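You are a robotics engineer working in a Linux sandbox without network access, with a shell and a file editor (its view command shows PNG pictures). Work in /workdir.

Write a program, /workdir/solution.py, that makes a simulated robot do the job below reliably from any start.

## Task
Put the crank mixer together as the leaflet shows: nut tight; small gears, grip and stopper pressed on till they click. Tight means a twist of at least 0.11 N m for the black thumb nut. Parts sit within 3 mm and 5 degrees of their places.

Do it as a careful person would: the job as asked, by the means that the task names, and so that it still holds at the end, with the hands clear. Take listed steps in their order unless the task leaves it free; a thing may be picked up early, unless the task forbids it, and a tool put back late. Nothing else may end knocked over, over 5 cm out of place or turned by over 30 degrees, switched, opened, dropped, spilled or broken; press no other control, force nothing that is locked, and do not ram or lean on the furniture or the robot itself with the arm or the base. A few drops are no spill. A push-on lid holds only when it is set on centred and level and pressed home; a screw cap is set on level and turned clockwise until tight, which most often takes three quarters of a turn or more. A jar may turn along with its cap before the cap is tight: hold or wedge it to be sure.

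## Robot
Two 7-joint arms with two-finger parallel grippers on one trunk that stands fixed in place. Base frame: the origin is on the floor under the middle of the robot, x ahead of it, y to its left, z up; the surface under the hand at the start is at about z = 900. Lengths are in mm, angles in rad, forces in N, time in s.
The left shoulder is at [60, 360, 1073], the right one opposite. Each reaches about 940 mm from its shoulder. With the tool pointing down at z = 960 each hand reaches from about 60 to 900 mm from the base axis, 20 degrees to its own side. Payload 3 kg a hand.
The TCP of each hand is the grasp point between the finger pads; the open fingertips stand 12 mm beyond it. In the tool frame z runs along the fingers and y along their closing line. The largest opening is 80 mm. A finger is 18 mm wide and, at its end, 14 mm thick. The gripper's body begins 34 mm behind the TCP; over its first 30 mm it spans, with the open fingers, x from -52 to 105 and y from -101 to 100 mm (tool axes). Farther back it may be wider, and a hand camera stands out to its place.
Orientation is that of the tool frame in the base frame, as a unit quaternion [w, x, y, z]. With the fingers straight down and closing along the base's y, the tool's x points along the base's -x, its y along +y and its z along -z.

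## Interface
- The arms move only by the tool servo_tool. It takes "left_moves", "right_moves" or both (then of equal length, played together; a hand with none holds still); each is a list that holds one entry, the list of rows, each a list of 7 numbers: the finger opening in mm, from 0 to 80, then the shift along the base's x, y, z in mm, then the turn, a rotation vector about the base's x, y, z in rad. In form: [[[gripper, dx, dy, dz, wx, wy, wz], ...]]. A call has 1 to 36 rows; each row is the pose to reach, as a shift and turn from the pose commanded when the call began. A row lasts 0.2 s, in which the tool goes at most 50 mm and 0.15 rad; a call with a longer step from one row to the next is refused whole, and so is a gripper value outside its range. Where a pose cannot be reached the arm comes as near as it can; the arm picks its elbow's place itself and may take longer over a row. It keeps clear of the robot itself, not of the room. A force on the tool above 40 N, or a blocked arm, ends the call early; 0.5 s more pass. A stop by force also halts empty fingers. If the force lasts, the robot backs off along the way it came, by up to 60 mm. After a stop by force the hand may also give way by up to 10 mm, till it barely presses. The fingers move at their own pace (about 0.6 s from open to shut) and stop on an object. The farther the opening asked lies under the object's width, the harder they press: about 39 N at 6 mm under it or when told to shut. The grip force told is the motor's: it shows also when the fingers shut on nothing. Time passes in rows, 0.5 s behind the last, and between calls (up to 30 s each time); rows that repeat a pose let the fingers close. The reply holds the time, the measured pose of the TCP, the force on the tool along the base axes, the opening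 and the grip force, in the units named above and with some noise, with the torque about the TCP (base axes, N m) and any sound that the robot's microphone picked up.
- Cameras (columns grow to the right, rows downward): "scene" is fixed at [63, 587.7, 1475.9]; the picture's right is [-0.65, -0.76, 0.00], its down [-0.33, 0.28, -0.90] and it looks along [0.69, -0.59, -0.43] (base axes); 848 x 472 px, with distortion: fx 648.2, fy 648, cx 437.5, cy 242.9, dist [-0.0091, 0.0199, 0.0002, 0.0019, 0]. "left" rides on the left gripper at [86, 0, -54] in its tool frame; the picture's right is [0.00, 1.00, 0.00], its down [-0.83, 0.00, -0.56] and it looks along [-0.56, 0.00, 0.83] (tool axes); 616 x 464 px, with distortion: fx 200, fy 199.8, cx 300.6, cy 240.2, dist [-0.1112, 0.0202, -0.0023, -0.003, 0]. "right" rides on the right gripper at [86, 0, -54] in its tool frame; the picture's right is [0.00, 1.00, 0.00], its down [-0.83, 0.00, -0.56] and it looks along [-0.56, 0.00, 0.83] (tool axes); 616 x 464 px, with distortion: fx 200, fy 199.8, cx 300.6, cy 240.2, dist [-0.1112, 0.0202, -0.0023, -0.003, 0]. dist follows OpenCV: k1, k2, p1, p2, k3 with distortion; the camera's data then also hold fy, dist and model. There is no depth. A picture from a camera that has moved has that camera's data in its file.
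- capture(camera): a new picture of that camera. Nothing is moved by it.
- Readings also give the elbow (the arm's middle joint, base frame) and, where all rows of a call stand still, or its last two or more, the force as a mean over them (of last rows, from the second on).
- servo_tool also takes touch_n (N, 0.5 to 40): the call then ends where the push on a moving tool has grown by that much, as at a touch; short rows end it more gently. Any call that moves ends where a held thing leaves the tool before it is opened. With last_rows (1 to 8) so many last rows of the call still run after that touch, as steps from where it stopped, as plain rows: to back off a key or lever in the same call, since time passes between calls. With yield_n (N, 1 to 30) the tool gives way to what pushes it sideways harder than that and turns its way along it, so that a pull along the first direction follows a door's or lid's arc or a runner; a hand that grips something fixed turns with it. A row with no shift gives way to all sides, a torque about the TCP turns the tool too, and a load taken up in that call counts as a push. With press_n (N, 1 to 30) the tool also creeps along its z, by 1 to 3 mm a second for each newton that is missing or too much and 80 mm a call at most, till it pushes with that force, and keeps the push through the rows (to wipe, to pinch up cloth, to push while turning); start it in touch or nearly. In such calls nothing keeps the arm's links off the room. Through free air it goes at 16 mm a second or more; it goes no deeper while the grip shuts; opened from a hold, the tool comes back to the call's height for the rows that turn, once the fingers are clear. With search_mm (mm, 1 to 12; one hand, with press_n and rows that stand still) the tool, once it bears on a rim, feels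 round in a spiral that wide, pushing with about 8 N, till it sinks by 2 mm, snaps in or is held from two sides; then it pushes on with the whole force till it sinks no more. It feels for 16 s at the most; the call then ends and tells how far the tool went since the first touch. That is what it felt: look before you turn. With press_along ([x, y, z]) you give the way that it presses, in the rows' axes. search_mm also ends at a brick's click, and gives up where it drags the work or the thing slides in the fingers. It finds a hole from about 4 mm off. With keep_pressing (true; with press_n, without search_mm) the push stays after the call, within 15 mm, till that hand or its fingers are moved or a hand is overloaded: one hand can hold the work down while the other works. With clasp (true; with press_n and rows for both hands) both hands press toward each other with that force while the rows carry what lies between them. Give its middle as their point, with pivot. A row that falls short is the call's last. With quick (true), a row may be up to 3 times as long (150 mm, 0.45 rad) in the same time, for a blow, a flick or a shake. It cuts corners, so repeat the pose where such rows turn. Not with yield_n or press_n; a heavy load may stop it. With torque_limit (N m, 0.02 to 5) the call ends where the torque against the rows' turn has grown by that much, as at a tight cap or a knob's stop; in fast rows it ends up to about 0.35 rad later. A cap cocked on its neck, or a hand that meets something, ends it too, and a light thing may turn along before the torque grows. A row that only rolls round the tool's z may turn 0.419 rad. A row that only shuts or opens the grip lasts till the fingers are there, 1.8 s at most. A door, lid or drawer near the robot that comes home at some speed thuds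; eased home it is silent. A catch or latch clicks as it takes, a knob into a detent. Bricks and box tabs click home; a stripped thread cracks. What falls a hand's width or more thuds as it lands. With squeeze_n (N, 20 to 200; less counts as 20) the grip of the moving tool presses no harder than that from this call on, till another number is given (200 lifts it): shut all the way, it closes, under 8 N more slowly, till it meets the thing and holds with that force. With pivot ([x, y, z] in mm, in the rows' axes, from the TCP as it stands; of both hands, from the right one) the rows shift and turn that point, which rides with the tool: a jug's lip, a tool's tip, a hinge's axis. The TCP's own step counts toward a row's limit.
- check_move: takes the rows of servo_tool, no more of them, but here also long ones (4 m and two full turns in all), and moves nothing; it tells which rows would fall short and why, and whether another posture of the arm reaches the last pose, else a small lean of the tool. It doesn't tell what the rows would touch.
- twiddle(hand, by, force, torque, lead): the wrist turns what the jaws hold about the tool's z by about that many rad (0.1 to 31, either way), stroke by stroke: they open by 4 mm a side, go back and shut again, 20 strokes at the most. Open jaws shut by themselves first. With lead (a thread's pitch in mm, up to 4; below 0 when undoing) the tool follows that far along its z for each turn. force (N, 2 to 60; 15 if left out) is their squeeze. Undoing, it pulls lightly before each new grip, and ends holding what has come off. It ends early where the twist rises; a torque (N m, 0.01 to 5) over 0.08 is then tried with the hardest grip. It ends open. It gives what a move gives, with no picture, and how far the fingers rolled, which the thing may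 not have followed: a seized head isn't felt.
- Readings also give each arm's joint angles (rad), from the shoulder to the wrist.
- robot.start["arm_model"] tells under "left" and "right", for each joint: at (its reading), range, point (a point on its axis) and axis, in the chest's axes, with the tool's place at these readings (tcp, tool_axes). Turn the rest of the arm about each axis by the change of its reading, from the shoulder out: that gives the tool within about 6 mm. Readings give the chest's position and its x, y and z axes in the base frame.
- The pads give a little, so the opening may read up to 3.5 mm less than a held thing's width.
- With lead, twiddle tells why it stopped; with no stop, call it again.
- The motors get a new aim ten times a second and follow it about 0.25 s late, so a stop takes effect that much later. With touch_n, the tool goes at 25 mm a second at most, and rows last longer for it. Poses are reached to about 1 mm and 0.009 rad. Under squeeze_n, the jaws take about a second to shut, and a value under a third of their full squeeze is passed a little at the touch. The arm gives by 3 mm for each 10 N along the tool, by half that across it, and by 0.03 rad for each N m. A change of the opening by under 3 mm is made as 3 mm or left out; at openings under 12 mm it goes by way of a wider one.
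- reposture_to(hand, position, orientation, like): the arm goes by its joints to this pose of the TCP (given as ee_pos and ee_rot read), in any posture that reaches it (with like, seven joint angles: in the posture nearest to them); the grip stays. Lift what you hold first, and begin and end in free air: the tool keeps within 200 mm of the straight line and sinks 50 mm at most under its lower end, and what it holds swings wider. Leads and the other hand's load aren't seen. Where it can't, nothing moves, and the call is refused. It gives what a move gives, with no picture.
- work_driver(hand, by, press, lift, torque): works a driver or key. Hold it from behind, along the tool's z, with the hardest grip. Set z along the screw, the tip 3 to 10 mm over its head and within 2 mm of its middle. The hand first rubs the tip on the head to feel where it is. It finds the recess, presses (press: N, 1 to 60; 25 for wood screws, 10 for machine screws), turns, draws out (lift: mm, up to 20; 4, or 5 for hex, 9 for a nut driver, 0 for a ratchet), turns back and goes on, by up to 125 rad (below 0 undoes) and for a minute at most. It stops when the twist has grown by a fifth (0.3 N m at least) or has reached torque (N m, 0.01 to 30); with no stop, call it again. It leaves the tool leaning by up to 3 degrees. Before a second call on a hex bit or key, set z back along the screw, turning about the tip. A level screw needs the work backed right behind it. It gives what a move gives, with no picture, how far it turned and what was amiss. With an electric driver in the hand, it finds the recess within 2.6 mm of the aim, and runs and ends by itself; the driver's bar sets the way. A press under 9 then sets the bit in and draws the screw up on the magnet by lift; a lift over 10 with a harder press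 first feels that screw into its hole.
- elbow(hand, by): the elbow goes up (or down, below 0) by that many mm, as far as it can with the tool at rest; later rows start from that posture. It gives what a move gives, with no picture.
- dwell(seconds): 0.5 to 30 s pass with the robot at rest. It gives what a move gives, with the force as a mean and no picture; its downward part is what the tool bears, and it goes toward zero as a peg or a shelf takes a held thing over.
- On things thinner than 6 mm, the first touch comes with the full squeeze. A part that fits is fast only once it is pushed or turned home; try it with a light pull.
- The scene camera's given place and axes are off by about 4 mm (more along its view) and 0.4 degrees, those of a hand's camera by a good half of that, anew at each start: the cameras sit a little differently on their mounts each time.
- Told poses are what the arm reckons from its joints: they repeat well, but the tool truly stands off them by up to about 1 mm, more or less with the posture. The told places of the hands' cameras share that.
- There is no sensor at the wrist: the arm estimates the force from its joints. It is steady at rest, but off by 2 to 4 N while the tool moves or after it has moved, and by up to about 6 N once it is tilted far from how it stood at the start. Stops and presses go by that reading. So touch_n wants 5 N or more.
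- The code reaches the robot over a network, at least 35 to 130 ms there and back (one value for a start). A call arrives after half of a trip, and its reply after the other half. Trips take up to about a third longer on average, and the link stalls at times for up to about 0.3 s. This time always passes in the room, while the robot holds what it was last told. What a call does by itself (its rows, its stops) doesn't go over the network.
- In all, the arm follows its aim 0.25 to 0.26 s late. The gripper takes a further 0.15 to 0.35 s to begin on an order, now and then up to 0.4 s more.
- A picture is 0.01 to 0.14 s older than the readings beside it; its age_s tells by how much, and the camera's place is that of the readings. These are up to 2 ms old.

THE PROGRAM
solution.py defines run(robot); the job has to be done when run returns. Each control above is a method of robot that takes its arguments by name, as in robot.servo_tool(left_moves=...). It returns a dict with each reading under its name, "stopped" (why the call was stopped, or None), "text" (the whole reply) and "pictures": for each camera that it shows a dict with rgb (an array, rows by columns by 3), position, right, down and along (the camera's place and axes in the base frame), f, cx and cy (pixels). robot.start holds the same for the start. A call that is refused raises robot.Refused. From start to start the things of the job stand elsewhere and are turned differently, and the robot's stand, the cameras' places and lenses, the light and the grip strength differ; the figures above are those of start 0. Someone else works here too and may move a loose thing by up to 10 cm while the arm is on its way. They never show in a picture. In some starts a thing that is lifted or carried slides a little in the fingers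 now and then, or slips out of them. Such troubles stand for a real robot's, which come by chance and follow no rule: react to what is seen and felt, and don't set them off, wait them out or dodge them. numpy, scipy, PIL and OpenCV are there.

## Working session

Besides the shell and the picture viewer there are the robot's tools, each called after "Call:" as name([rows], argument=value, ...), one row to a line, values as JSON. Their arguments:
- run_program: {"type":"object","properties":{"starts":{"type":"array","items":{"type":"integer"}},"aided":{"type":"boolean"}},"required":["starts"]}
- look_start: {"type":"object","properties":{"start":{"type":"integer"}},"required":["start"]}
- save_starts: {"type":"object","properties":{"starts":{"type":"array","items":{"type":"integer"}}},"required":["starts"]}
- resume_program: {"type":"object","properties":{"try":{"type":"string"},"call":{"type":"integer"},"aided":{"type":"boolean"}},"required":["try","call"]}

Start 0 reads:
clock: 0.0
left_ee_pos: [537.4, 204.4, 1254.1]
left_ee_rot: [0.0, 0.0, 1.0, 0.0]
left_wrist_force: [0.0, 0.0, 0.0]
left_moment: [0.0, 0.0, 0.0]
left_gripper_width: 80.0
left_grip_force: 0.0
left_joint angles: [0.188, -0.176, 0.113, 1.798, 0.021, 1.518, 0.298]
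left_elbow: [83.1, 346.1, 1397.9]
right_ee_pos: [584.7, -225.6, 1236.7]
right_ee_rot: [0.0, 0.0, 1.0, 0.0]
right_wrist_force: [0.0, 0.0, 0.0]
right_moment: [0.0, 0.0, 0.0]
right_gripper_width: 80.0
right_grip_force: 0.1
right_joint angles: [0.147, -0.058, 0.099, 1.712, 0.005, 1.487, 0.246]
right_elbow: [122.0, -343.0, 1393.0]
chest position: [0.1, -0.0, 1072.9]
chest axes: [[1.0, -0.0002, 0.0], [0.0002, 1.0, 0.0], [0.0, 0.0, 1.0]]
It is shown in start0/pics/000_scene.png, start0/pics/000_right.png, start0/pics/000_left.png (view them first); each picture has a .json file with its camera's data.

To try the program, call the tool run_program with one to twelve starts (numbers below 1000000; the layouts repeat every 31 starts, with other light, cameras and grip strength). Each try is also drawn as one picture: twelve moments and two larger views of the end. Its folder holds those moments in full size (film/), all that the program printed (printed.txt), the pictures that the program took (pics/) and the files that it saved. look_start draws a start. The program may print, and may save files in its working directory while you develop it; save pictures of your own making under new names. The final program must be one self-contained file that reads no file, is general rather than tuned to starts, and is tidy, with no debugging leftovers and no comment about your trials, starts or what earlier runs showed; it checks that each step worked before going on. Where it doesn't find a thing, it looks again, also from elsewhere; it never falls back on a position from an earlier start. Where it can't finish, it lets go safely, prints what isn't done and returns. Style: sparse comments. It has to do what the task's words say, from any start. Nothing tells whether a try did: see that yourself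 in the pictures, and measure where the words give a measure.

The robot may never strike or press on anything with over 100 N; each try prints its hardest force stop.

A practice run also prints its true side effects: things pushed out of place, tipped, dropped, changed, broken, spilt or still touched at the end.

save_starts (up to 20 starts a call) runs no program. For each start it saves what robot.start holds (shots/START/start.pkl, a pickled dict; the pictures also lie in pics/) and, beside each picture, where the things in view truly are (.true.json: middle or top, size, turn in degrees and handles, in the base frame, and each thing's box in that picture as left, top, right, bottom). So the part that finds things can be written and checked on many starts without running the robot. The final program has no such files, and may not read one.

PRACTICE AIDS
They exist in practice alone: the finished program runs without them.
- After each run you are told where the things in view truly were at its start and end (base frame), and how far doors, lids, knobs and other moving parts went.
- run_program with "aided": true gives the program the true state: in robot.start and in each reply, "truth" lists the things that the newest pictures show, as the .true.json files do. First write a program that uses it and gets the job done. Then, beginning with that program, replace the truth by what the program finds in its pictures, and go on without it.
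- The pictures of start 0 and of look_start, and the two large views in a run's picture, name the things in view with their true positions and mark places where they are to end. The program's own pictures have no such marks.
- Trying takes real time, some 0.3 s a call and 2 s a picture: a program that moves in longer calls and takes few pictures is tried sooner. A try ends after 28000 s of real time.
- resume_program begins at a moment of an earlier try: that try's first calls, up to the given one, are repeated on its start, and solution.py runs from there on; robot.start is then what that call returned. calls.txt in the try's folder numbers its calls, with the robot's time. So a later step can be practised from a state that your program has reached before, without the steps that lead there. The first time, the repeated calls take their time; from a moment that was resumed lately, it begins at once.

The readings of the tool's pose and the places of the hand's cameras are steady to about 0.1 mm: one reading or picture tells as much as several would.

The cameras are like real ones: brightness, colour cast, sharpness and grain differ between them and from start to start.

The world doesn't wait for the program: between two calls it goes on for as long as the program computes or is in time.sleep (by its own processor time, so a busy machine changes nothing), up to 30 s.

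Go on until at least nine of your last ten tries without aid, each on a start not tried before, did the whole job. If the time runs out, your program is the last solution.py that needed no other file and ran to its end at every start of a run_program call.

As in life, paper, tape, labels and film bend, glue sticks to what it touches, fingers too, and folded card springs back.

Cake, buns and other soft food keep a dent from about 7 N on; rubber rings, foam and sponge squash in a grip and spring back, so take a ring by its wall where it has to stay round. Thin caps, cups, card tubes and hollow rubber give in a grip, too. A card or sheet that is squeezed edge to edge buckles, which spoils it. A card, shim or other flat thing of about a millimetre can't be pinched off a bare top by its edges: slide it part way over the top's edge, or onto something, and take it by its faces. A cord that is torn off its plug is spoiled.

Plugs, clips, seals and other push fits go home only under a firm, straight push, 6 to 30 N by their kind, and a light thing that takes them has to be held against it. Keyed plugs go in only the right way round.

```bash
cd /workdir; ls -laR . | head -50; cat start0/pics/*.json; nproc; free -g; python3 -c "import cv2, scipy, numpy; print(cv2.__version__, scipy.__version__, numpy.__version__)"
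```

```text
.:
total 16
drwxr-xr-x  4 agent agent 4096 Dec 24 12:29 .
drwxr-xr-x 22 root  root  4096 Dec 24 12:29 ..
drwxr-xr-x  2 agent agent 4096 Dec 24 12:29 pics
drwxr-xr-x  3 agent agent 4096 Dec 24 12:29 start0

./pics:
total 8
drwxr-xr-x 2 agent agent 4096 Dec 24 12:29 .
drwxr-xr-x 4 agent agent 4096 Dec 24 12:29 ..

./start0:
total 12
drwxr-xr-x 3 agent agent 4096 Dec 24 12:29 .
drwxr-xr-x 4 agent agent 4096 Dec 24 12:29 ..
drwxr-xr-x 2 agent agent 4096 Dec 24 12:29 pics

./start0/pics:
total 1344
drwxr-xr-x 2 agent agent   4096 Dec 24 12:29 .
drwxr-xr-x 3 agent agent   4096 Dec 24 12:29 ..
-rw-r--r-- 1 agent agent    273 Jan  1  1970 000_left.json
-rw-r--r-- 1 agent agent 447882 Jan  1  1970 000_left.png
-rw-r--r-- 1 agent agent    273 Jan  1  1970 000_right.json
-rw-r--r-- 1 agent agent 378080 Jan  1  1970 000_right.png
-rw-r--r-- 1 agent agent    272 Jan  1  1970 000_scene.json
-rw-r--r-- 1 agent agent 523900 Jan  1  1970 000_scene.png
{"position": [451.9, 204.6, 1308.8], "right": [0.0003, 1.0, -0.0021], "down": [0.8258, 0.0009, 0.5639], "along": [0.5639, -0.0019, -0.8259], "f": 200.0, "cx": 300.6, "cy": 240.2, "fy": 199.8, "dist": [-0.1112, 0.0202, -0.0023, -0.003, 0], "model": "radial", "age_s": 0.041}{"position": [499.0, -225.8, 1291.3], "right": [0.0008, 1.0, -0.0008], "down": [0.8258, -0.0002, 0.564], "along": [0.564, -0.0011, -0.8258], "f": 200.0, "cx": 300.6, "cy": 240.2, "fy": 199.8, "dist": [-0.1112, 0.0202, -0.0023, -0.003, 0], "model": "radial", "age_s": 0.028}{"position": [63.0, 587.7, 1475.9], "right": [-0.6508, -0.7592, 0.0], "down": [-0.3266, 0.28, -0.9027], "along": [0.6854, -0.5875, -0.4302], "f": 648.2, "cx": 437.5, "cy": 242.9, "fy": 648.0, "dist": [-0.0091, 0.0199, 0.0002, 0.0019, 0], "model": "radial", "age_s": 0.075}2
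               total        used        free      shared  buff/cache   available
Mem:               3           0           3           0           0           3
Swap:              0           0           0
4.12.0 1.16.1 2.3.5
```

View /workdir/start0/pics/000_scene.png

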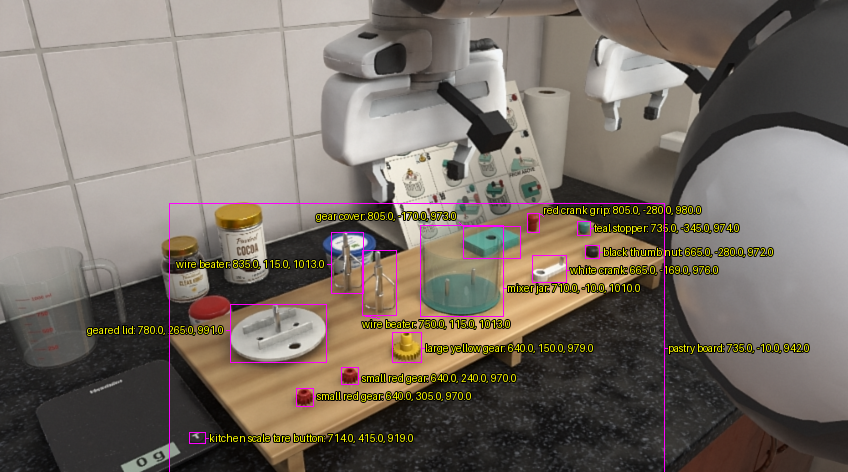

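View /workdir/start0/pics/000_right.png

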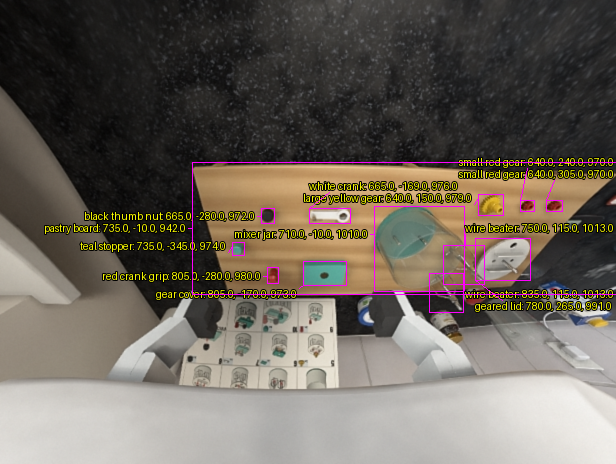

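View /workdir/start0/pics/000_left.png

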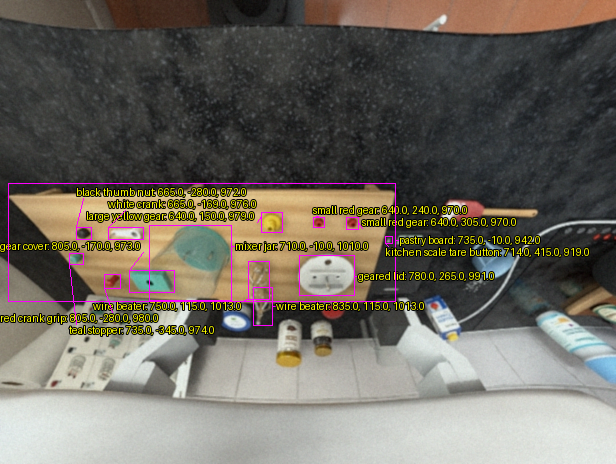

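Call:
save_starts(starts=[0,1,2,3,4,5,6,7,8,9,10,11,12,13,14,15,16,17,18,19])

```text
shots/0: start.pkl, pics/000_scene.true.json, pics/000_right.true.json, pics/000_left.true.json
shots/1: start.pkl, pics/000_scene.true.json, pics/000_right.true.json, pics/000_left.true.json
shots/2: start.pkl, pics/000_scene.true.json, pics/000_right.true.json, pics/000_left.true.json
shots/3: start.pkl, pics/000_scene.true.json, pics/000_right.true.json, pics/000_left.true.json
shots/4: start.pkl, pics/000_scene.true.json, pics/000_right.true.json, pics/000_left.true.json
shots/5: start.pkl, pics/000_scene.true.json, pics/000_right.true.json, pics/000_left.true.json
shots/6: start.pkl, pics/000_scene.true.json, pics/000_right.true.json, pics/000_left.true.json
shots/7: start.pkl, pics/000_scene.true.json, pics/000_right.true.json, pics/000_left.true.json
shots/8: start.pkl, pics/000_scene.true.json, pics/000_right.true.json, pics/000_left.true.json
shots/9: start.pkl, pics/000_scene.true.json, pics/000_right.true.json, pics/000_left.true.json
shots/10: start.pkl, pics/000_scene.true.json, pics/000_right.true.json, pics/000_left.true.json
shots/11: start.pkl, pics/000_scene.true.json, pics/000_right.true.json, pics/000_left.true.json
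shots/12: start.pkl, pics/000_scene.true.json, pics/000_right.true.json, pics/000_left.true.json
shots/13: start.pkl, pics/000_scene.true.json, pics/000_right.true.json, pics/000_left.true.json
shots/14: start.pkl, pics/000_scene.true.json, pics/000_right.true.json, pics/000_left.true.json
shots/15: start.pkl, pics/000_scene.true.json, pics/000_right.true.json, pics/000_left.true.json
shots/16: start.pkl, pics/000_scene.true.json, pics/000_right.true.json, pics/000_left.true.json
shots/17: start.pkl, pics/000_scene.true.json, pics/000_right.true.json, pics/000_left.true.json
shots/18: start.pkl, pics/000_scene.true.json, pics/000_right.true.json, pics/000_left.true.json
shots/19: start.pkl, pics/000_scene.true.json, pics/000_right.true.json, pics/000_left.true.json
```

Call:
look_start(start=1)

```text
clock: 0.0
left_ee_pos: [586.9, 227.2, 1299.7]
left_ee_rot: [-0.001, 0.0, 1.0, 0.0]
left_wrist_force: [0.0, 0.0, 0.0]
left_moment: [0.0, 0.0, 0.0]
left_gripper_width: 80.0
left_grip_force: 0.0
left_joint angles: [0.126, -0.005, 0.122, 1.485, 0.0, 1.663, 0.248]
left_elbow: [138.0, 340.0, 1388.9]
right_ee_pos: [603.9, -281.4, 1257.3]
right_ee_rot: [0.0, 0.0, 1.0, 0.0]
right_wrist_force: [0.0, 0.0, 0.0]
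right_moment: [0.0, 0.0, 0.0]
right_gripper_width: 80.0
right_grip_force: 0.2
right_joint angles: [0.087, -0.021, 0.056, 1.614, 0.002, 1.548, 0.143]
right_elbow: [134.9, -348.9, 1391.1]
chest position: [-0.1, 0.2, 1073.0]
chest axes: [[1.0, -0.0002, 0.0], [0.0002, 1.0, 0.0], [0.0, 0.0, 1.0]]
pictures: runs/002_start1/pics/000_scene.png, runs/002_start1/pics/000_right.png, runs/002_start1/pics/000_left.png
```

```bash
cd /workdir; cat shots/0/pics/000_scene.true.json; echo; cat shots/0/pics/000_left.true.json; echo; python3 -c "
import pickle
d=pickle.load(open('shots/0/start.pkl','rb'))
for k,v in d.items():
    if k=='pictures':
        for c,p in v.items():
            print(c,{a:(b if a!='rgb' else b.shape) for a,b in p.items()})
    else: print(k,v)
"
```

```text
{"time_s": 0.0, "things": [{"name": "mixer jar", "centre": [710.0, -10.0, 1010.0], "size": [126.0, 126.0, 92.0], "yaw": -90.0, "tilt": 0, "foot_top_z": [964.0, 1056.0], "box": [420, 225, 503, 316]}, {"name": "wire beater", "centre": [835.0, 115.0, 1013.0], "size": [39.0, 39.0, 99.0], "yaw": -90.0, "tilt": 0, "foot_top_z": [964.0, 1063.0], "box": [331, 232, 363, 293]}, {"name": "wire beater", "centre": [750.0, 115.0, 1013.0], "size": [39.0, 39.0, 99.0], "yaw": -90.0, "tilt": 0, "foot_top_z": [964.0, 1063.0], "box": [362, 250, 396, 315]}, {"name": "geared lid", "centre": [780.0, 265.0, 991.0], "size": [128.0, 128.0, 54.0], "yaw": -90.0, "tilt": 0, "foot_top_z": [964.0, 1018.0], "box": [230, 304, 326, 362]}, {"name": "large yellow gear", "centre": [640.0, 150.0, 979.0], "size": [35.0, 35.0, 30.0], "yaw": -90.0, "tilt": 0, "foot_top_z": [964.0, 994.0], "box": [392, 332, 421, 362]}, {"name": "gear cover", "centre": [805.0, -170.0, 973.0], "size": [90.0, 58.0, 17.0], "yaw": -90.0, "tilt": 0, "foot_top_z": [964.0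, 981.0], "box": [463, 226, 520, 258]}, {"name": "white crank", "centre": [665.0, -169.0, 976.0], "size": [72.0, 24.0, 25.0], "yaw": -90.0, "tilt": 0, "foot_top_z": [964.0, 989.0], "box": [532, 255, 566, 282]}, {"name": "small red gear", "centre": [640.0, 305.0, 970.0], "size": [17.0, 17.0, 13.0], "yaw": -90.0, "tilt": 0, "foot_top_z": [964.0, 977.0], "box": [296, 388, 313, 406]}, {"name": "small red gear", "centre": [640.0, 240.0, 970.0], "size": [17.0, 17.0, 13.0], "yaw": -90.0, "tilt": 0, "foot_top_z": [964.0, 977.0], "box": [341, 367, 358, 384]}, {"name": "black thumb nut", "centre": [665.0, -280.0, 972.0], "size": [22.0, 22.0, 16.0], "yaw": -90.0, "tilt": 0, "foot_top_z": [964.0, 980.0], "box": [585, 245, 599, 258]}, {"name": "red crank grip", "centre": [805.0, -280.0, 980.0], "size": [22.0, 22.0, 32.0], "yaw": -90.0, "tilt": 0, "foot_top_z": [964.0, 996.0], "box": [527, 213, 539, 232]}, {"name": "teal stopper", "centre": [735.0, -345.0, 974.0], "size": [21.0, 21.0, 21.0], "yaw": -90.0, "tilt": 0, "foot_top_z": [964.0, 985.0], "box": [577, 221, 590, 235]}, {"name": "pastry board", "centre": [735.0, -10.0, 942.0], "size": [780.0, 310.0, 84.0], "yaw": -90.0, "tilt": 0, "foot_top_z": [900.0, 984.0], "box": [169, 203, 664, 489]}, {"name": "kitchen scale tare button", "centre": [714.0, 415.0, 919.0], "handles": [[714.0, 415.0, 921.0]], "moves": "slides", "axis": [0.0, 0.0, -1.0], "now": -0.0, "shut_open": [0.0, 2.0], "box": [189, 432, 205, 443]}]}
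{"time_s": 0.0, "things": [{"name": "mixer jar", "centre": [710.0, -10.0, 1010.0], "size": [126.0, 126.0, 92.0], "yaw": -90.0, "tilt": 0, "foot_top_z": [964.0, 1056.0], "box": [149, 225, 231, 300]}, {"name": "wire beater", "centre": [835.0, 115.0, 1013.0], "size": [39.0, 39.0, 99.0], "yaw": -90.0, "tilt": 0, "foot_top_z": [964.0, 1063.0], "box": [253, 287, 272, 325]}, {"name": "wire beater", "centre": [750.0, 115.0, 1013.0], "size": [39.0, 39.0, 99.0], "yaw": -90.0, "tilt": 0, "foot_top_z": [964.0, 1063.0], "box": [248, 261, 269, 299]}, {"name": "geared lid", "centre": [780.0, 265.0, 991.0], "size": [128.0, 128.0, 54.0], "yaw": -90.0, "tilt": 0, "foot_top_z": [964.0, 1018.0], "box": [299, 255, 354, 295]}, {"name": "large yellow gear", "centre": [640.0, 150.0, 979.0], "size": [35.0, 35.0, 30.0], "yaw": -90.0, "tilt": 0, "foot_top_z": [964.0, 994.0], "box": [261, 212, 282, 232]}, {"name": "gear cover", "centre": [805.0, -170.0, 973.0], "size": [90.0, 58.0, 17.0], "yaw": -90.0, "tilt": 0, "foot_top_z": [964.0, 981.0], "box": [129, 270, 174, 292]}, {"name": "white crank", "centre": [665.0, -169.0, 976.0], "size": [72.0, 24.0, 25.0], "yaw": -90.0, "tilt": 0, "foot_top_z": [964.0, 989.0], "box": [108, 227, 143, 239]}, {"name": "small red gear", "centre": [640.0, 305.0, 970.0], "size": [17.0, 17.0, 13.0], "yaw": -90.0, "tilt": 0, "foot_top_z": [964.0, 977.0], "box": [346, 217, 358, 229]}, {"name": "small red gear", "centre": [640.0, 240.0, 970.0], "size": [17.0, 17.0, 13.0], "yaw": -90.0, "tilt": 0, "foot_top_z": [964.0, 977.0], "box": [313, 217, 324, 227]}, {"name": "black thumb nut", "centre": [665.0, -280.0, 972.0], "size": [22.0, 22.0, 16.0], "yaw": -90.0, "tilt": 0, "foot_top_z": [964.0, 980.0], "box": [76, 227, 91, 239]}, {"name": "red crank grip", "centre": [805.0, -280.0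, 980.0], "size": [22.0, 22.0, 32.0], "yaw": -90.0, "tilt": 0, "foot_top_z": [964.0, 996.0], "box": [104, 274, 120, 288]}, {"name": "teal stopper", "centre": [735.0, -345.0, 974.0], "size": [21.0, 21.0, 21.0], "yaw": -90.0, "tilt": 0, "foot_top_z": [964.0, 985.0], "box": [69, 253, 83, 264]}, {"name": "pastry board", "centre": [735.0, -10.0, 942.0], "size": [780.0, 310.0, 84.0], "yaw": -90.0, "tilt": 0, "foot_top_z": [900.0, 984.0], "box": [8, 183, 395, 301]}, {"name": "kitchen scale tare button", "centre": [714.0, 415.0, 919.0], "handles": [[714.0, 415.0, 921.0]], "moves": "slides", "axis": [0.0, 0.0, -1.0], "now": -0.0, "shut_open": [0.0, 2.0], "box": [385, 236, 392, 243]}]}
stopped None
text clock: 0.0
left_ee_pos: [537.4, 204.4, 1254.1]
left_ee_rot: [0.0, 0.0, 1.0, 0.0]
left_wrist_force: [0.0, 0.0, 0.0]
left_moment: [0.0, 0.0, 0.0]
left_gripper_width: 80.0
left_grip_force: 0.0
left_joint angles: [0.188, -0.176, 0.113, 1.798, 0.021, 1.518, 0.298]
left_elbow: [83.1, 346.1, 1397.9]
right_ee_pos: [584.7, -225.6, 1236.7]
right_ee_rot: [0.0, 0.0, 1.0, 0.0]
right_wrist_force: [0.0, 0.0, 0.0]
right_moment: [0.0, 0.0, 0.0]
right_gripper_width: 80.0
right_grip_force: 0.1
right_joint angles: [0.147, -0.058, 0.099, 1.712, 0.005, 1.487, 0.246]
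right_elbow: [122.0, -343.0, 1393.0]
chest position: [0.1, -0.0, 1072.9]
chest axes: [[1.0, -0.0002, 0.0], [0.0002, 1.0, 0.0], [0.0, 0.0, 1.0]]
clock 0.0
left_ee_pos [537.4, 204.4, 1254.1]
left_ee_rot [0.0, 0.0, 1.0, 0.0]
left_wrist_force [0.0, 0.0, 0.0]
left_moment [0.0, 0.0, 0.0]
left_gripper_width 80.0
left_grip_force 0.0
left_joint angles [0.188, -0.176, 0.113, 1.798, 0.021, 1.518, 0.298]
left_elbow [83.1, 346.1, 1397.9]
right_ee_pos [584.7, -225.6, 1236.7]
right_ee_rot [0.0, 0.0, 1.0, 0.0]
right_wrist_force [0.0, 0.0, 0.0]
right_moment [0.0, 0.0, 0.0]
right_gripper_width 80.0
right_grip_force 0.1
right_joint angles [0.147, -0.058, 0.099, 1.712, 0.005, 1.487, 0.246]
right_elbow [122.0, -343.0, 1393.0]
chest position [0.1, -0.0, 1072.9]
chest axes [[1.0, -0.0002, 0.0], [0.0002, 1.0, 0.0], [0.0, 0.0, 1.0]]
scene {'position': array([  63. ,  587.7, 1475.9]), 'right': array([-0.6508, -0.7592,  0.    ]), 'down': array([-0.3266,  0.28  , -0.9027]), 'along': array([ 0.6854, -0.5875, -0.4302]), 'f': 648.2, 'cx': 437.5, 'cy': 242.9, 'fy': 648.0, 'dist': array([-0.0091,  0.0199,  0.0002,  0.0019,  0.    ]), 'model': 'radial', 'age_s': 0.075, 'rgb': (472, 848, 3)}
right {'position': array([ 499. , -225.8, 1291.3]), 'right': array([ 8.e-04,  1.e+00, -8.e-04]), 'down': array([ 8.258e-01, -2.000e-04,  5.640e-01]), 'along': array([ 0.564 , -0.0011, -0.8258]), 'f': 200.0, 'cx': 300.6, 'cy': 240.2, 'fy': 199.8, 'dist': array([-0.1112,  0.0202, -0.0023, -0.003 ,  0.    ]), 'model': 'radial', 'age_s': 0.028, 'rgb': (464, 616, 3)}
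left {'position': array([ 451.9,  204.6, 1308.8]), 'right': array([ 3.0e-04,  1.0e+00, -2.1e-03]), 'down': array([0.8258, 0.0009, 0.5639]), 'along': array([ 0.5639, -0.0019, -0.8259]), 'f': 200.0, 'cx': 300.6, 'cy': 240.2, 'fy': 199.8, 'dist': array([-0.1112,  0.0202, -0.0023, -0.003 ,  0.    ]), 'model': 'radial', 'age_s': 0.041, 'rgb': (464, 616, 3)}
arm_model {'left': {'at': [0.18884, -0.17645, 0.11275, 1.79786, 0.02025, 1.51844, 0.29932], 'range': [[-2.86234, 2.86234], [-1.72788, 1.72788], [-2.86234, 2.86234], [0.10472, 3.03687], [-2.86234, 2.86234], [-0.57596, 3.12414], [-3.64774, 2.07694]], 'point': [[60.0, 360.0, 0.0], [60.0, 360.0, 0.0], [5.5, 370.4, 311.1], [83.1, 346.1, 325.5], [453.1, 230.4, 388.0], [453.1, 230.4, 388.0], [537.3, 204.5, 281.1]], 'axis': [[0.0, 0.0, -1.0], [0.1877, 0.9822, 0.0], [0.1724, -0.0329, -0.9845], [0.2953, 0.9552, 0.0197], [-0.9544, 0.294, 0.0517], [0.2944, 0.9557, -0.0004], [-0.0005, 0.0006, 1.0]], 'slides': [False, False, False, False, False, False, False], 'tcp': [537.3, 204.4, 181.1], 'tool_axes': [[-1.0, -0.0005, -0.0005], [-0.0005, 1.0, -0.0006], [0.0005, -0.0006, -1.0]]}, 'right': {'at': [0.14696, -0.05777, 0.10018, 1.7113, 0.00576, 1.48737, 0.24662], 'range': [[-2.86234, 2.86234], [-1.72788, 1.72788], [-2.86234, 2.86234], [0.10472, 3.03687], [-2.86234, 2.86234], [-0.57596, 3.12414], [-3.64774, 2.07694]], 'point': [[60.0, -360.0, 0.0], [60.0, -360.0, 0.0], [42.0, -362.7, 315.5], [121.8, -342.5, 320.2], [499.4, -247.0, 370.6], [499.4, -247.0, 370.6], [584.8, -225.5, 263.6]], 'axis': [[0.0, 0.0, 1.0], [-0.1464, 0.9892, 0.0], [-0.0571, -0.0085, 0.9983], [-0.2445, 0.9696, -0.0058], [0.9664, 0.2432, -0.083], [-0.244, 0.9698, 0.0], [0.0004, 0.0001, -1.0]], 'slides': [False, False, False, False, False, False, False], 'tcp': [584.9, -225.5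, 163.6], 'tool_axes': [[-1.0, 0.0001, -0.0004], [0.0001, 1.0, 0.0001], [0.0004, 0.0001, -1.0]]}}
```

View /workdir/runs/002_start1/pics/000_scene.png

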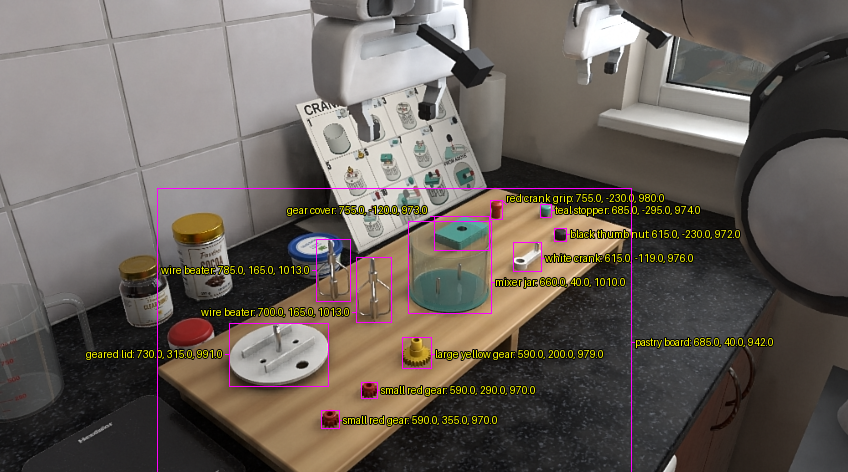

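Call:
save_starts(starts=[20,21,22,23,24,25,26,27,28,29,30,31,32,33])

```text
shots/20: start.pkl, pics/000_scene.true.json, pics/000_right.true.json, pics/000_left.true.json
shots/21: start.pkl, pics/000_scene.true.json, pics/000_right.true.json, pics/000_left.true.json
shots/22: start.pkl, pics/000_scene.true.json, pics/000_right.true.json, pics/000_left.true.json
shots/23: start.pkl, pics/000_scene.true.json, pics/000_right.true.json, pics/000_left.true.json
shots/24: start.pkl, pics/000_scene.true.json, pics/000_right.true.json, pics/000_left.true.json
shots/25: start.pkl, pics/000_scene.true.json, pics/000_right.true.json, pics/000_left.true.json
shots/26: start.pkl, pics/000_scene.true.json, pics/000_right.true.json, pics/000_left.true.json
shots/27: start.pkl, pics/000_scene.true.json, pics/000_right.true.json, pics/000_left.true.json
shots/28: start.pkl, pics/000_scene.true.json, pics/000_right.true.json, pics/000_left.true.json
shots/29: start.pkl, pics/000_scene.true.json, pics/000_right.true.json, pics/000_left.true.json
shots/30: start.pkl, pics/000_scene.true.json, pics/000_right.true.json, pics/000_left.true.json
shots/31: start.pkl, pics/000_scene.true.json, pics/000_right.true.json, pics/000_left.true.json
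shots/32: start.pkl, pics/000_scene.true.json, pics/000_right.true.json, pics/000_left.true.json
shots/33: start.pkl, pics/000_scene.true.json, pics/000_right.true.json, pics/000_left.true.json
```

```bash
cd /workdir; cat > tab.py <<'E'
import json,pickle,numpy as np
for s in range(34):
    T={}
    for c in ['scene','left','right']:
        for t in json.load(open(f'shots/{s}/pics/000_{c}.true.json'))['things']:
            T[(t['name'],tuple(t['centre']))]=t
    d=pickle.load(open(f'shots/{s}/start.pkl','rb'))
    b=[t for t in T.values() if t['name']=='pastry board'][0]
    print(s,'board',b['centre'],b['yaw'],b['size'],'L',d['left_ee_pos'],'R',d['right_ee_pos'], d['chest position'], d['pictures']['scene']['position'], d['pictures']['left']['f'])
    a=np.radians(b['yaw']+90);R=np.array([[np.cos(a),np.sin(a)],[-np.sin(a),np.cos(a)]])
    print('   ',' '.join('%s(%.0f,%.0f,%.0f|%.0f)'%(t['name'].split()[-1][:4],*(R@(np.array(t['centre'][:2])-b['centre'][:2])),t['centre'][2],t.get('yaw',0)-b['yaw']) for t in sorted(T.values(),key=lambda t:t['name']) if t['name']!='pastry board'))
E
python3 tab.py
```

```text
0 board [735.0, -10.0, 942.0] -90.0 [780.0, 310.0, 84.0] L [537.4, 204.4, 1254.1] R [584.7, -225.6, 1236.7] [0.1, -0.0, 1072.9] [  63.   587.7 1475.9] 200.0
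    nut(-70,-270,972|0) cove(70,-160,973|0) lid(45,275,991|0) butt(-21,425,919|90) gear(-95,160,979|0) jar(-25,0,1010|0) grip(70,-270,980|0) gear(-95,315,970|0) gear(-95,250,970|0) stop(0,-335,974|0) cran(-70,-159,976|0) beat(100,125,1013|0) beat(15,125,1013|0)
1 board [685.0, 40.0, 942.0] -90.0 [780.0, 310.0, 84.0] L [586.9, 227.2, 1299.7] R [603.9, -281.4, 1257.3] [-0.1, 0.2, 1073.0] [ 134.7  725.9 1503.8] 200.0
    nut(-70,-270,972|0) cove(70,-160,973|0) lid(45,275,991|0) gear(-95,160,979|0) jar(-25,0,1010|0) grip(70,-270,980|0) gear(-95,315,970|0) gear(-95,250,970|0) stop(0,-335,974|0) cran(-70,-159,976|0) beat(100,125,1013|0) beat(15,125,1013|0)
2 board [685.0, 40.0, 942.0] -90.0 [780.0, 310.0, 84.0] L [550.4, 264.4, 1304.4] R [547.9, -197.6, 1250.4] [0.1, 0.1, 1072.9] [ -74.5    5.5 1533. ] 200.0
    nut(-70,-270,972|0) cove(70,-160,973|0) lid(45,275,991|0) butt(-21,425,919|90) gear(-95,160,979|0) jar(-25,0,1010|0) grip(70,-270,980|0) gear(-95,315,970|0) gear(-95,250,970|0) stop(0,-335,974|0) cran(-70,-159,976|0) beat(100,125,1013|0) beat(15,125,1013|0)
3 board [685.0, 90.0, 942.0] -90.0 [780.0, 310.0, 84.0] L [504.1, 214.2, 1268.8] R [457.9, -160.7, 1331.5] [-0.0, -0.1, 1072.9] [ 206.2  862.6 1360.4] 200.0
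    nut(-70,-270,972|0) cove(70,-160,973|0) lid(45,275,991|0) gear(-95,160,979|0) jar(-25,0,1010|0) grip(70,-270,980|0) gear(-95,315,970|0) gear(-95,250,970|0) stop(0,-335,974|0) cran(-70,-159,976|0) beat(100,125,1013|0) beat(15,125,1013|0)
4 board [685.0, 40.0, 942.0] -90.0 [780.0, 310.0, 84.0] L [506.5, 248.2, 1237.8] R [440.2, -205.5, 1316.3] [0.1, -0.2, 1072.9] [3.0000e-01 6.9050e+02 1.3132e+03] 200.0
    nut(-70,-270,972|0) cove(70,-160,973|0) lid(45,275,991|0) butt(-21,425,919|90) gear(-95,160,979|0) jar(-25,0,1010|0) grip(70,-270,980|0) gear(-95,315,970|0) gear(-95,250,970|0) stop(0,-335,974|0) cran(-70,-159,976|0) beat(100,125,1013|0) beat(15,125,1013|0)
5 board [685.0, -10.0, 942.0] -90.0 [780.0, 310.0, 84.0] L [469.2, 123.4, 1283.2] R [484.6, -206.1, 1304.4] [-0.1, -0.1, 1073.1] [  98.9  677.2 1445.5] 200.0
    nut(-70,-270,972|0) cove(70,-160,973|0) lid(45,275,991|0) gear(-95,160,979|0) jar(-25,0,1010|0) grip(70,-270,980|0) gear(-95,315,970|0) gear(-95,250,970|0) stop(0,-335,974|0) cran(-70,-159,976|0) beat(100,125,1013|0) beat(15,125,1013|0)
6 board [685.0, 40.0, 942.0] -90.0 [780.0, 310.0, 84.0] L [487.7, 235.9, 1267.5] R [463.0, -145.0, 1330.8] [0.1, -0.0, 1073.0] [ 411.3 -172.7 2077.2] 200.0
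    nut(-70,-270,972|0) cove(70,-160,973|0) lid(45,275,991|0) gear(-95,160,979|0) jar(-25,0,1010|0) grip(70,-270,980|0) gear(-95,315,970|0) gear(-95,250,970|0) stop(0,-335,974|0) cran(-70,-159,976|0) beat(100,125,1013|0) beat(15,125,1013|0)
7 board [685.0, -60.0, 942.0] -90.0 [780.0, 310.0, 84.0] L [498.8, 140.7, 1254.8] R [525.7, -365.2, 1275.8] [-0.0, 0.1, 1073.2] [ 339.2  -83.5 2067.6] 200.0
    nut(-70,-270,972|0) cove(70,-160,973|0) lid(45,275,991|0) butt(-21,425,919|90) gear(-95,160,979|0) jar(-25,0,1010|0) grip(70,-270,980|0) gear(-95,315,970|0) gear(-95,250,970|0) stop(0,-335,974|0) cran(-70,-159,976|0) beat(100,125,1013|0) beat(15,125,1013|0)
8 board [735.0, 40.0, 942.0] -90.0 [780.0, 310.0, 84.0] L [491.2, 253.4, 1243.0] R [586.2, -263.6, 1246.1] [0.0, 0.0, 1073.1] [  77.1  546.1 2171.3] 200.0
    nut(-70,-270,972|0) cove(70,-160,973|0) lid(45,275,991|0) butt(-21,425,919|90) gear(-95,160,979|0) jar(-25,0,1010|0) grip(70,-270,980|0) gear(-95,315,970|0) gear(-95,250,970|0) stop(0,-335,974|0) cran(-70,-159,976|0) beat(100,125,1013|0) beat(15,125,1013|0)
9 board [685.0, 40.0, 942.0] -90.0 [780.0, 310.0, 84.0] L [458.6, 158.8, 1321.0] R [510.2, -211.1, 1237.2] [-0.1, -0.2, 1073.0] [ 186.   749.4 1524.8] 200.0
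    nut(-70,-270,972|0) cove(70,-160,973|0) lid(45,275,991|0) gear(-95,160,979|0) jar(-25,0,1010|0) grip(70,-270,980|0) gear(-95,315,970|0) gear(-95,250,970|0) stop(0,-335,974|0) cran(-70,-159,976|0) beat(100,125,1013|0) beat(15,125,1013|0)
10 board [685.0, -10.0, 942.0] -90.0 [780.0, 310.0, 84.0] L [462.9, 144.9, 1268.9] R [490.6, -304.8, 1270.9] [0.0, 0.2, 1073.1] [ 392.4 -129.8 2056. ] 200.0
    nut(-70,-270,972|0) cove(70,-160,973|0) lid(45,275,991|0) gear(-95,160,979|0) jar(-25,0,1010|0) grip(70,-270,980|0) gear(-95,315,970|0) gear(-95,250,970|0) stop(0,-335,974|0) cran(-70,-159,976|0) beat(100,125,1013|0) beat(15,125,1013|0)Traceback (most recent call last):
  File "/workdir/tab.py", line 8, in <module>
    b=[t for t in T.values() if t['name']=='pastry board'][0]
      ~~~~~~~~~~~~~~~~~~~~~~~~~~~~~~~~~~~~~~~~~~~~~~~~~~~~^^^
IndexError: list index out of range
```

```bash
cd /workdir; cat > tab.py <<'E'
import json,pickle,numpy as np
for s in range(34):
    T={}
    for c in ['scene','left','right']:
        for t in json.load(open(f'shots/{s}/pics/000_{c}.true.json'))['things']:
            T[(t['name'],tuple(t['centre']))]=t
    d=pickle.load(open(f'shots/{s}/start.pkl','rb'))
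    b=[t for t in T.values() if t['name']=='mixer jar'][0]
    bb=[t for t in T.values() if 'board' in t['name']]
    print(s,'jar',b['centre'],b['yaw'],b['size'],[(t['name'],t['centre'],t['size']) for t in bb],'L',d['left_ee_pos'],'R',d['right_ee_pos'], d['pictures']['scene']['position'], d['pictures']['left']['f'])
    a=np.radians(b['yaw']+90);R=np.array([[np.cos(a),np.sin(a)],[-np.sin(a),np.cos(a)]])
    if s>10: print('   ',' '.join('%s(%.0f,%.0f,%.0f|%.0f)'%(t['name'].split()[-1][:4],*(R@(np.array(t['centre'][:2])-b['centre'][:2])),t['centre'][2],t.get('yaw',0)-b['yaw']) for t in sorted(T.values(),key=lambda t:t['name']) if t['name']!='pastry board'))
E
python3 tab.py
```

```text
0 jar [710.0, -10.0, 1010.0] -90.0 [126.0, 126.0, 92.0] [('pastry board', [735.0, -10.0, 942.0], [780.0, 310.0, 84.0])] L [537.4, 204.4, 1254.1] R [584.7, -225.6, 1236.7] [  63.   587.7 1475.9] 200.0
1 jar [660.0, 40.0, 1010.0] -90.0 [126.0, 126.0, 92.0] [('pastry board', [685.0, 40.0, 942.0], [780.0, 310.0, 84.0])] L [586.9, 227.2, 1299.7] R [603.9, -281.4, 1257.3] [ 134.7  725.9 1503.8] 200.0
2 jar [660.0, 40.0, 1010.0] -90.0 [126.0, 126.0, 92.0] [('pastry board', [685.0, 40.0, 942.0], [780.0, 310.0, 84.0])] L [550.4, 264.4, 1304.4] R [547.9, -197.6, 1250.4] [ -74.5    5.5 1533. ] 200.0
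3 jar [660.0, 90.0, 1010.0] -90.0 [126.0, 126.0, 92.0] [('pastry board', [685.0, 90.0, 942.0], [780.0, 310.0, 84.0])] L [504.1, 214.2, 1268.8] R [457.9, -160.7, 1331.5] [ 206.2  862.6 1360.4] 200.0
4 jar [660.0, 40.0, 1010.0] -90.0 [126.0, 126.0, 92.0] [('pastry board', [685.0, 40.0, 942.0], [780.0, 310.0, 84.0])] L [506.5, 248.2, 1237.8] R [440.2, -205.5, 1316.3] [3.0000e-01 6.9050e+02 1.3132e+03] 200.0
5 jar [660.0, -10.0, 1010.0] -90.0 [126.0, 126.0, 92.0] [('pastry board', [685.0, -10.0, 942.0], [780.0, 310.0, 84.0])] L [469.2, 123.4, 1283.2] R [484.6, -206.1, 1304.4] [  98.9  677.2 1445.5] 200.0
6 jar [660.0, 40.0, 1010.0] -90.0 [126.0, 126.0, 92.0] [('pastry board', [685.0, 40.0, 942.0], [780.0, 310.0, 84.0])] L [487.7, 235.9, 1267.5] R [463.0, -145.0, 1330.8] [ 411.3 -172.7 2077.2] 200.0
7 jar [660.0, -60.0, 1010.0] -90.0 [126.0, 126.0, 92.0] [('pastry board', [685.0, -60.0, 942.0], [780.0, 310.0, 84.0])] L [498.8, 140.7, 1254.8] R [525.7, -365.2, 1275.8] [ 339.2  -83.5 2067.6] 200.0
8 jar [710.0, 40.0, 1010.0] -90.0 [126.0, 126.0, 92.0] [('pastry board', [735.0, 40.0, 942.0], [780.0, 310.0, 84.0])] L [491.2, 253.4, 1243.0] R [586.2, -263.6, 1246.1] [  77.1  546.1 2171.3] 200.0
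9 jar [660.0, 40.0, 1010.0] -90.0 [126.0, 126.0, 92.0] [('pastry board', [685.0, 40.0, 942.0], [780.0, 310.0, 84.0])] L [458.6, 158.8, 1321.0] R [510.2, -211.1, 1237.2] [ 186.   749.4 1524.8] 200.0
10 jar [660.0, -10.0, 1010.0] -90.0 [126.0, 126.0, 92.0] [('pastry board', [685.0, -10.0, 942.0], [780.0, 310.0, 84.0])] L [462.9, 144.9, 1268.9] R [490.6, -304.8, 1270.9] [ 392.4 -129.8 2056. ] 200.0
11 jar [660.0, -60.0, 1010.0] -90.0 [126.0, 126.0, 92.0] [] L [464.7, 138.2, 1309.5] R [521.9, -343.8, 1289.6] [ 143.6  648.4 1469.3] 200.0
    nut(-45,-270,972|0) cove(95,-160,973|0) lid(70,275,991|0) gear(-70,160,979|0) jar(0,0,1010|0) grip(95,-270,980|0) gear(-70,315,970|0) gear(-70,250,970|0) stop(25,-335,974|0) cran(-45,-159,976|0) beat(125,125,1013|0) beat(40,125,1013|0)
12 jar [710.0, -10.0, 1010.0] -90.0 [126.0, 126.0, 92.0] [] L [544.8, 235.6, 1331.2] R [479.5, -294.0, 1222.0] [ 477.3 -317.  2057.8] 200.0
    nut(-45,-270,972|0) cove(95,-160,973|0) lid(70,275,991|0) gear(-70,160,979|0) jar(0,0,1010|0) grip(95,-270,980|0) gear(-70,315,970|0) gear(-70,250,970|0) stop(25,-335,974|0) cran(-45,-159,976|0) beat(125,125,1013|0) beat(40,125,1013|0)
13 jar [660.0, 90.0, 1010.0] -90.0 [126.0, 126.0, 92.0] [('pastry board', [685.0, 90.0, 942.0], [780.0, 310.0, 84.0])] L [494.0, 266.5, 1251.9] R [542.1, -142.7, 1280.7] [ 137.3 -565.8 1658.7] 200.0
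    nut(-45,-270,972|0) cove(95,-160,973|0) lid(70,275,991|0) butt(4,425,919|90) gear(-70,160,979|0) jar(0,0,1010|0) grip(95,-270,980|0) gear(-70,315,970|0) gear(-70,250,970|0) stop(25,-335,974|0) cran(-45,-159,976|0) beat(125,125,1013|0) beat(40,125,1013|0)
14 jar [710.0, -60.0, 1010.0] -90.0 [126.0, 126.0, 92.0] [] L [459.6, 156.0, 1329.3] R [572.7, -388.1, 1234.2] [ 445.6  -16.2 2076.2] 200.0
    nut(-45,-270,972|0) cove(95,-160,973|0) lid(70,275,991|0) gear(-70,160,979|0) jar(0,0,1010|0) grip(95,-270,980|0) gear(-70,315,970|0) gear(-70,250,970|0) stop(25,-335,974|0) cran(-45,-159,976|0) beat(125,125,1013|0) beat(40,125,1013|0)
15 jar [660.0, 40.0, 1010.0] -90.0 [126.0, 126.0, 92.0] [('pastry board', [685.0, 40.0, 942.0], [780.0, 310.0, 84.0])] L [563.7, 316.8, 1249.8] R [600.2, -300.1, 1257.2] [ 347.7  -33.  2064.5] 200.0
    nut(-45,-270,972|0) cove(95,-160,973|0) lid(70,275,991|0) scal(90,480,909|0) butt(4,425,919|90) gear(-70,160,979|0) leaf(299,-315,1033|0) jar(0,0,1010|0) grip(95,-270,980|0) gear(-70,315,970|0) gear(-70,250,970|0) stop(25,-335,974|0) cran(-45,-159,976|0) beat(125,125,1013|0) beat(40,125,1013|0)
16 jar [660.0, -60.0, 1010.0] -90.0 [126.0, 126.0, 92.0] [('pastry board', [685.0, -60.0, 942.0], [780.0, 310.0, 84.0])] L [531.3, 132.9, 1280.3] R [441.0, -288.6, 1324.9] [ 180.   687.8 1397.2] 200.0
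    nut(-45,-270,972|0) cove(95,-160,973|0) lid(70,275,991|0) butt(4,425,919|90) gear(-70,160,979|0) jar(0,0,1010|0) grip(95,-270,980|0) gear(-70,315,970|0) gear(-70,250,970|0) stop(25,-335,974|0) cran(-45,-159,976|0) beat(125,125,1013|0) beat(40,125,1013|0)
17 jar [660.0, 90.0, 1010.0] -90.0 [126.0, 126.0, 92.0] [('pastry board', [685.0, 90.0, 942.0], [780.0, 310.0, 84.0])] L [596.0, 264.9, 1225.9] R [588.7, -168.0, 1270.1] [ 196.2  869.5 1345.4] 200.0
    nut(-45,-270,972|0) dial(230,310,948|90) cove(95,-160,973|0) lid(70,275,991|0) butt(4,425,919|90) time(230,310,917|0) gear(-70,160,979|0) jar(0,0,1010|0) grip(95,-270,980|0) gear(-70,315,970|0) gear(-70,250,970|0) stop(25,-335,974|0) cran(-45,-159,976|0) beat(125,125,1013|0) beat(40,125,1013|0)
18 jar [660.0, 40.0, 1010.0] -90.0 [126.0, 126.0, 92.0] [('pastry board', [685.0, 40.0, 942.0], [780.0, 310.0, 84.0])] L [519.3, 169.2, 1270.6] R [549.1, -219.4, 1258.9] [ 204.5  774.6 1481.9] 200.0
    nut(-45,-270,972|0) cove(95,-160,973|0) lid(70,275,991|0) gear(-70,160,979|0) jar(0,0,1010|0) grip(95,-270,980|0) gear(-70,315,970|0) gear(-70,250,970|0) stop(25,-335,974|0) cran(-45,-159,976|0) beat(125,125,1013|0) beat(40,125,1013|0)
19 jar [660.0, 40.0, 1010.0] -90.0 [126.0, 126.0, 92.0] [('pastry board', [685.0, 40.0, 942.0], [780.0, 310.0, 84.0])] L [545.3, 190.0, 1324.8] R [491.5, -230.6, 1276.2] [ 476.1  901.7 1289.7] 200.0
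    nut(-45,-270,972|0) cove(95,-160,973|0) lid(70,275,991|0) gear(-70,160,979|0) jar(0,0,1010|0) grip(95,-270,980|0) gear(-70,315,970|0) gear(-70,250,970|0) stop(25,-335,974|0) cran(-45,-159,976|0) beat(125,125,1013|0) beat(40,125,1013|0)
20 jar [710.0, 40.0, 1010.0] -90.0 [126.0, 126.0, 92.0] [('pastry board', [735.0, 40.0, 942.0], [780.0, 310.0, 84.0])] L [545.7, 223.5, 1310.5] R [534.9, -267.7, 1259.9] [ 275.   811.5 1435.8] 200.0
    nut(-45,-270,972|0) cove(95,-160,973|0) lid(70,275,991|0) gear(-70,160,979|0) jar(0,0,1010|0) grip(95,-270,980|0) gear(-70,315,970|0) gear(-70,250,970|0) stop(25,-335,974|0) cran(-45,-159,976|0) beat(125,125,1013|0) beat(40,125,1013|0)
21 jar [660.0, 40.0, 1010.0] -90.0 [126.0, 126.0, 92.0] [('pastry board', [685.0, 40.0, 942.0], [780.0, 310.0, 84.0])] L [514.2, 187.5, 1288.1] R [553.9, -279.6, 1254.3] [ 188.3  783.  1455.4] 200.0
    nut(-45,-270,972|0) cove(95,-160,973|0) lid(70,275,991|0) gear(-70,160,979|0) jar(0,0,1010|0) grip(95,-270,980|0) gear(-70,315,970|0) gear(-70,250,970|0) stop(25,-335,974|0) cran(-45,-159,976|0) beat(125,125,1013|0) beat(40,125,1013|0)
22 jar [660.0, 40.0, 1010.0] -90.0 [126.0, 126.0, 92.0] [] L [473.3, 227.3, 1304.0] R [470.0, -224.0, 1271.0] [ 389.3 -107.2 2048. ] 200.0
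    nut(-45,-270,972|0) cove(95,-160,973|0) lid(70,275,991|0) gear(-70,160,979|0) jar(0,0,1010|0) grip(95,-270,980|0) gear(-70,315,970|0) gear(-70,250,970|0) stop(25,-335,974|0) cran(-45,-159,976|0) beat(125,125,1013|0) beat(40,125,1013|0)
23 jar [660.0, 40.0, 1010.0] -90.0 [126.0, 126.0, 92.0] [('pastry board', [685.0, 40.0, 942.0], [780.0, 310.0, 84.0])] L [504.5, 245.9, 1238.4] R [527.6, -214.7, 1267.2] [ 407.2   64.3 2065.2] 200.0
    nut(-45,-270,972|0) cove(95,-160,973|0) lid(70,275,991|0) butt(4,425,919|90) gear(-70,160,979|0) jar(0,0,1010|0) grip(95,-270,980|0) gear(-70,315,970|0) gear(-70,250,970|0) stop(25,-335,974|0) cran(-45,-159,976|0) beat(125,125,1013|0) beat(40,125,1013|0)
24 jar [710.0, 40.0, 1010.0] -90.0 [126.0, 126.0, 92.0] [('pastry board', [735.0, 40.0, 942.0], [780.0, 310.0, 84.0])] L [612.0, 213.4, 1262.4] R [486.4, -239.6, 1266.5] [ 476.9  -40.8 2071.5] 200.0
    nut(-45,-270,972|0) cove(95,-160,973|0) lid(70,275,991|0) butt(4,425,919|90) gear(-70,160,979|0) jar(0,0,1010|0) grip(95,-270,980|0) gear(-70,315,970|0) gear(-70,250,970|0) stop(25,-335,974|0) cran(-45,-159,976|0) beat(125,125,1013|0) beat(40,125,1013|0)
25 jar [660.0, 40.0, 1010.0] -90.0 [126.0, 126.0, 92.0] [('pastry board', [685.0, 40.0, 942.0], [780.0, 310.0, 84.0])] L [651.1, 220.4, 1232.2] R [542.1, -192.8, 1329.4] [ 238.8 -642.2 1675.8] 200.0
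    nut(-45,-270,972|0) dial(230,310,948|90) cove(95,-160,973|0) lid(70,275,991|0) butt(4,425,919|90) time(230,310,917|0) gear(-70,160,979|0) jar(0,0,1010|0) grip(95,-270,980|0) gear(-70,315,970|0) gear(-70,250,970|0) stop(25,-335,974|0) cran(-45,-159,976|0) beat(125,125,1013|0) beat(40,125,1013|0)
26 jar [710.0, 40.0, 1010.0] -90.0 [126.0, 126.0, 92.0] [('pastry board', [735.0, 40.0, 942.0], [780.0, 310.0, 84.0])] L [506.5, 229.6, 1253.9] R [618.7, -324.4, 1252.4] [ 201.4  810.7 1275.3] 200.0
    nut(-45,-270,972|0) cove(95,-160,973|0) lid(70,275,991|0) gear(-70,160,979|0) jar(0,0,1010|0) grip(95,-270,980|0) gear(-70,315,970|0) gear(-70,250,970|0) stop(25,-335,974|0) cran(-45,-159,976|0) beat(125,125,1013|0) beat(40,125,1013|0)
27 jar [660.0, 40.0, 1010.0] -90.0 [126.0, 126.0, 92.0] [('pastry board', [685.0, 40.0, 942.0], [780.0, 310.0, 84.0])] L [530.8, 220.4, 1231.7] R [580.9, -217.2, 1324.1] [ 335.6 -648.9 1797.4] 200.0
    nut(-45,-270,972|0) cove(95,-160,973|0) lid(70,275,991|0) butt(4,425,919|90) gear(-70,160,979|0) jar(0,0,1010|0) grip(95,-270,980|0) gear(-70,315,970|0) gear(-70,250,970|0) stop(25,-335,974|0) cran(-45,-159,976|0) beat(125,125,1013|0) beat(40,125,1013|0)
28 jar [660.0, 40.0, 1010.0] -90.0 [126.0, 126.0, 92.0] [('pastry board', [685.0, 40.0, 942.0], [780.0, 310.0, 84.0])] L [608.5, 278.3, 1288.2] R [646.1, -192.8, 1222.3] [ 367.1  839.  1461.3] 200.0
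    nut(-45,-270,972|0) dial(230,310,948|90) cove(95,-160,973|0) lid(70,275,991|0) butt(4,425,919|90) gear(-70,160,979|0) leaf(326,-311,1033|-6) jar(0,0,1010|0) grip(95,-270,980|0) gear(-70,315,970|0) gear(-70,250,970|0) stop(25,-335,974|0) cran(-45,-159,976|0) beat(125,125,1013|0) beat(40,125,1013|0)
29 jar [660.0, 40.0, 1010.0] -90.0 [126.0, 126.0, 92.0] [('pastry board', [685.0, 40.0, 942.0], [780.0, 310.0, 84.0])] L [563.2, 224.6, 1240.6] R [538.7, -206.6, 1271.3] [ 172.7  826.3 1275.5] 200.0
    nut(-45,-270,972|0) cove(95,-160,973|0) lid(70,275,991|0) butt(4,425,919|90) gear(-70,160,979|0) jar(0,0,1010|0) grip(95,-270,980|0) gear(-70,315,970|0) gear(-70,250,970|0) stop(25,-335,974|0) cran(-45,-159,976|0) beat(125,125,1013|0) beat(40,125,1013|0)
30 jar [660.0, 40.0, 1010.0] -90.0 [126.0, 126.0, 92.0] [('pastry board', [685.0, 40.0, 942.0], [780.0, 310.0, 84.0])] L [532.2, 182.7, 1245.8] R [465.3, -137.9, 1301.6] [  76.2  709.3 1453.5] 200.0
    nut(-45,-270,972|0) cove(95,-160,973|0) lid(70,275,991|0) gear(-70,160,979|0) jar(0,0,1010|0) grip(95,-270,980|0) gear(-70,315,970|0) gear(-70,250,970|0) stop(25,-335,974|0) cran(-45,-159,976|0) beat(125,125,1013|0) beat(40,125,1013|0)
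31 jar [710.0, -10.0, 1010.0] -90.0 [126.0, 126.0, 92.0] [] L [533.6, 240.2, 1282.1] R [525.4, -253.8, 1280.0] [ 473.6 -349.6 2047.3] 200.0
    nut(-45,-270,972|0) cove(95,-160,973|0) lid(70,275,991|0) butt(4,425,919|90) gear(-70,160,979|0) jar(0,0,1010|0) grip(95,-270,980|0) gear(-70,315,970|0) gear(-70,250,970|0) stop(25,-335,974|0) cran(-45,-159,976|0) beat(125,125,1013|0) beat(40,125,1013|0)
32 jar [660.0, 40.0, 1010.0] -90.0 [126.0, 126.0, 92.0] [('pastry board', [685.0, 40.0, 942.0], [780.0, 310.0, 84.0])] L [454.2, 170.2, 1305.7] R [463.3, -144.6, 1327.4] [ 346.9  778.1 1615.9] 200.0
    nut(-45,-270,972|0) cove(95,-160,973|0) lid(70,275,991|0) gear(-70,160,979|0) jar(0,0,1010|0) grip(95,-270,980|0) gear(-70,315,970|0) gear(-70,250,970|0) stop(25,-335,974|0) cran(-45,-159,976|0) beat(125,125,1013|0) beat(40,125,1013|0)
33 jar [660.0, 40.0, 1010.0] -90.0 [126.0, 126.0, 92.0] [('pastry board', [685.0, 40.0, 942.0], [780.0, 310.0, 84.0])] L [560.0, 245.3, 1274.1] R [593.5, -279.5, 1267.0] [ -74.7    2.9 1531.9] 200.0
    nut(-45,-270,972|0) cove(95,-160,973|0) lid(70,275,991|0) butt(4,425,919|90) gear(-70,160,979|0) jar(0,0,1010|0) grip(95,-270,980|0) gear(-70,315,970|0) gear(-70,250,970|0) stop(25,-335,974|0) cran(-45,-159,976|0) beat(125,125,1013|0) beat(40,125,1013|0)
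```

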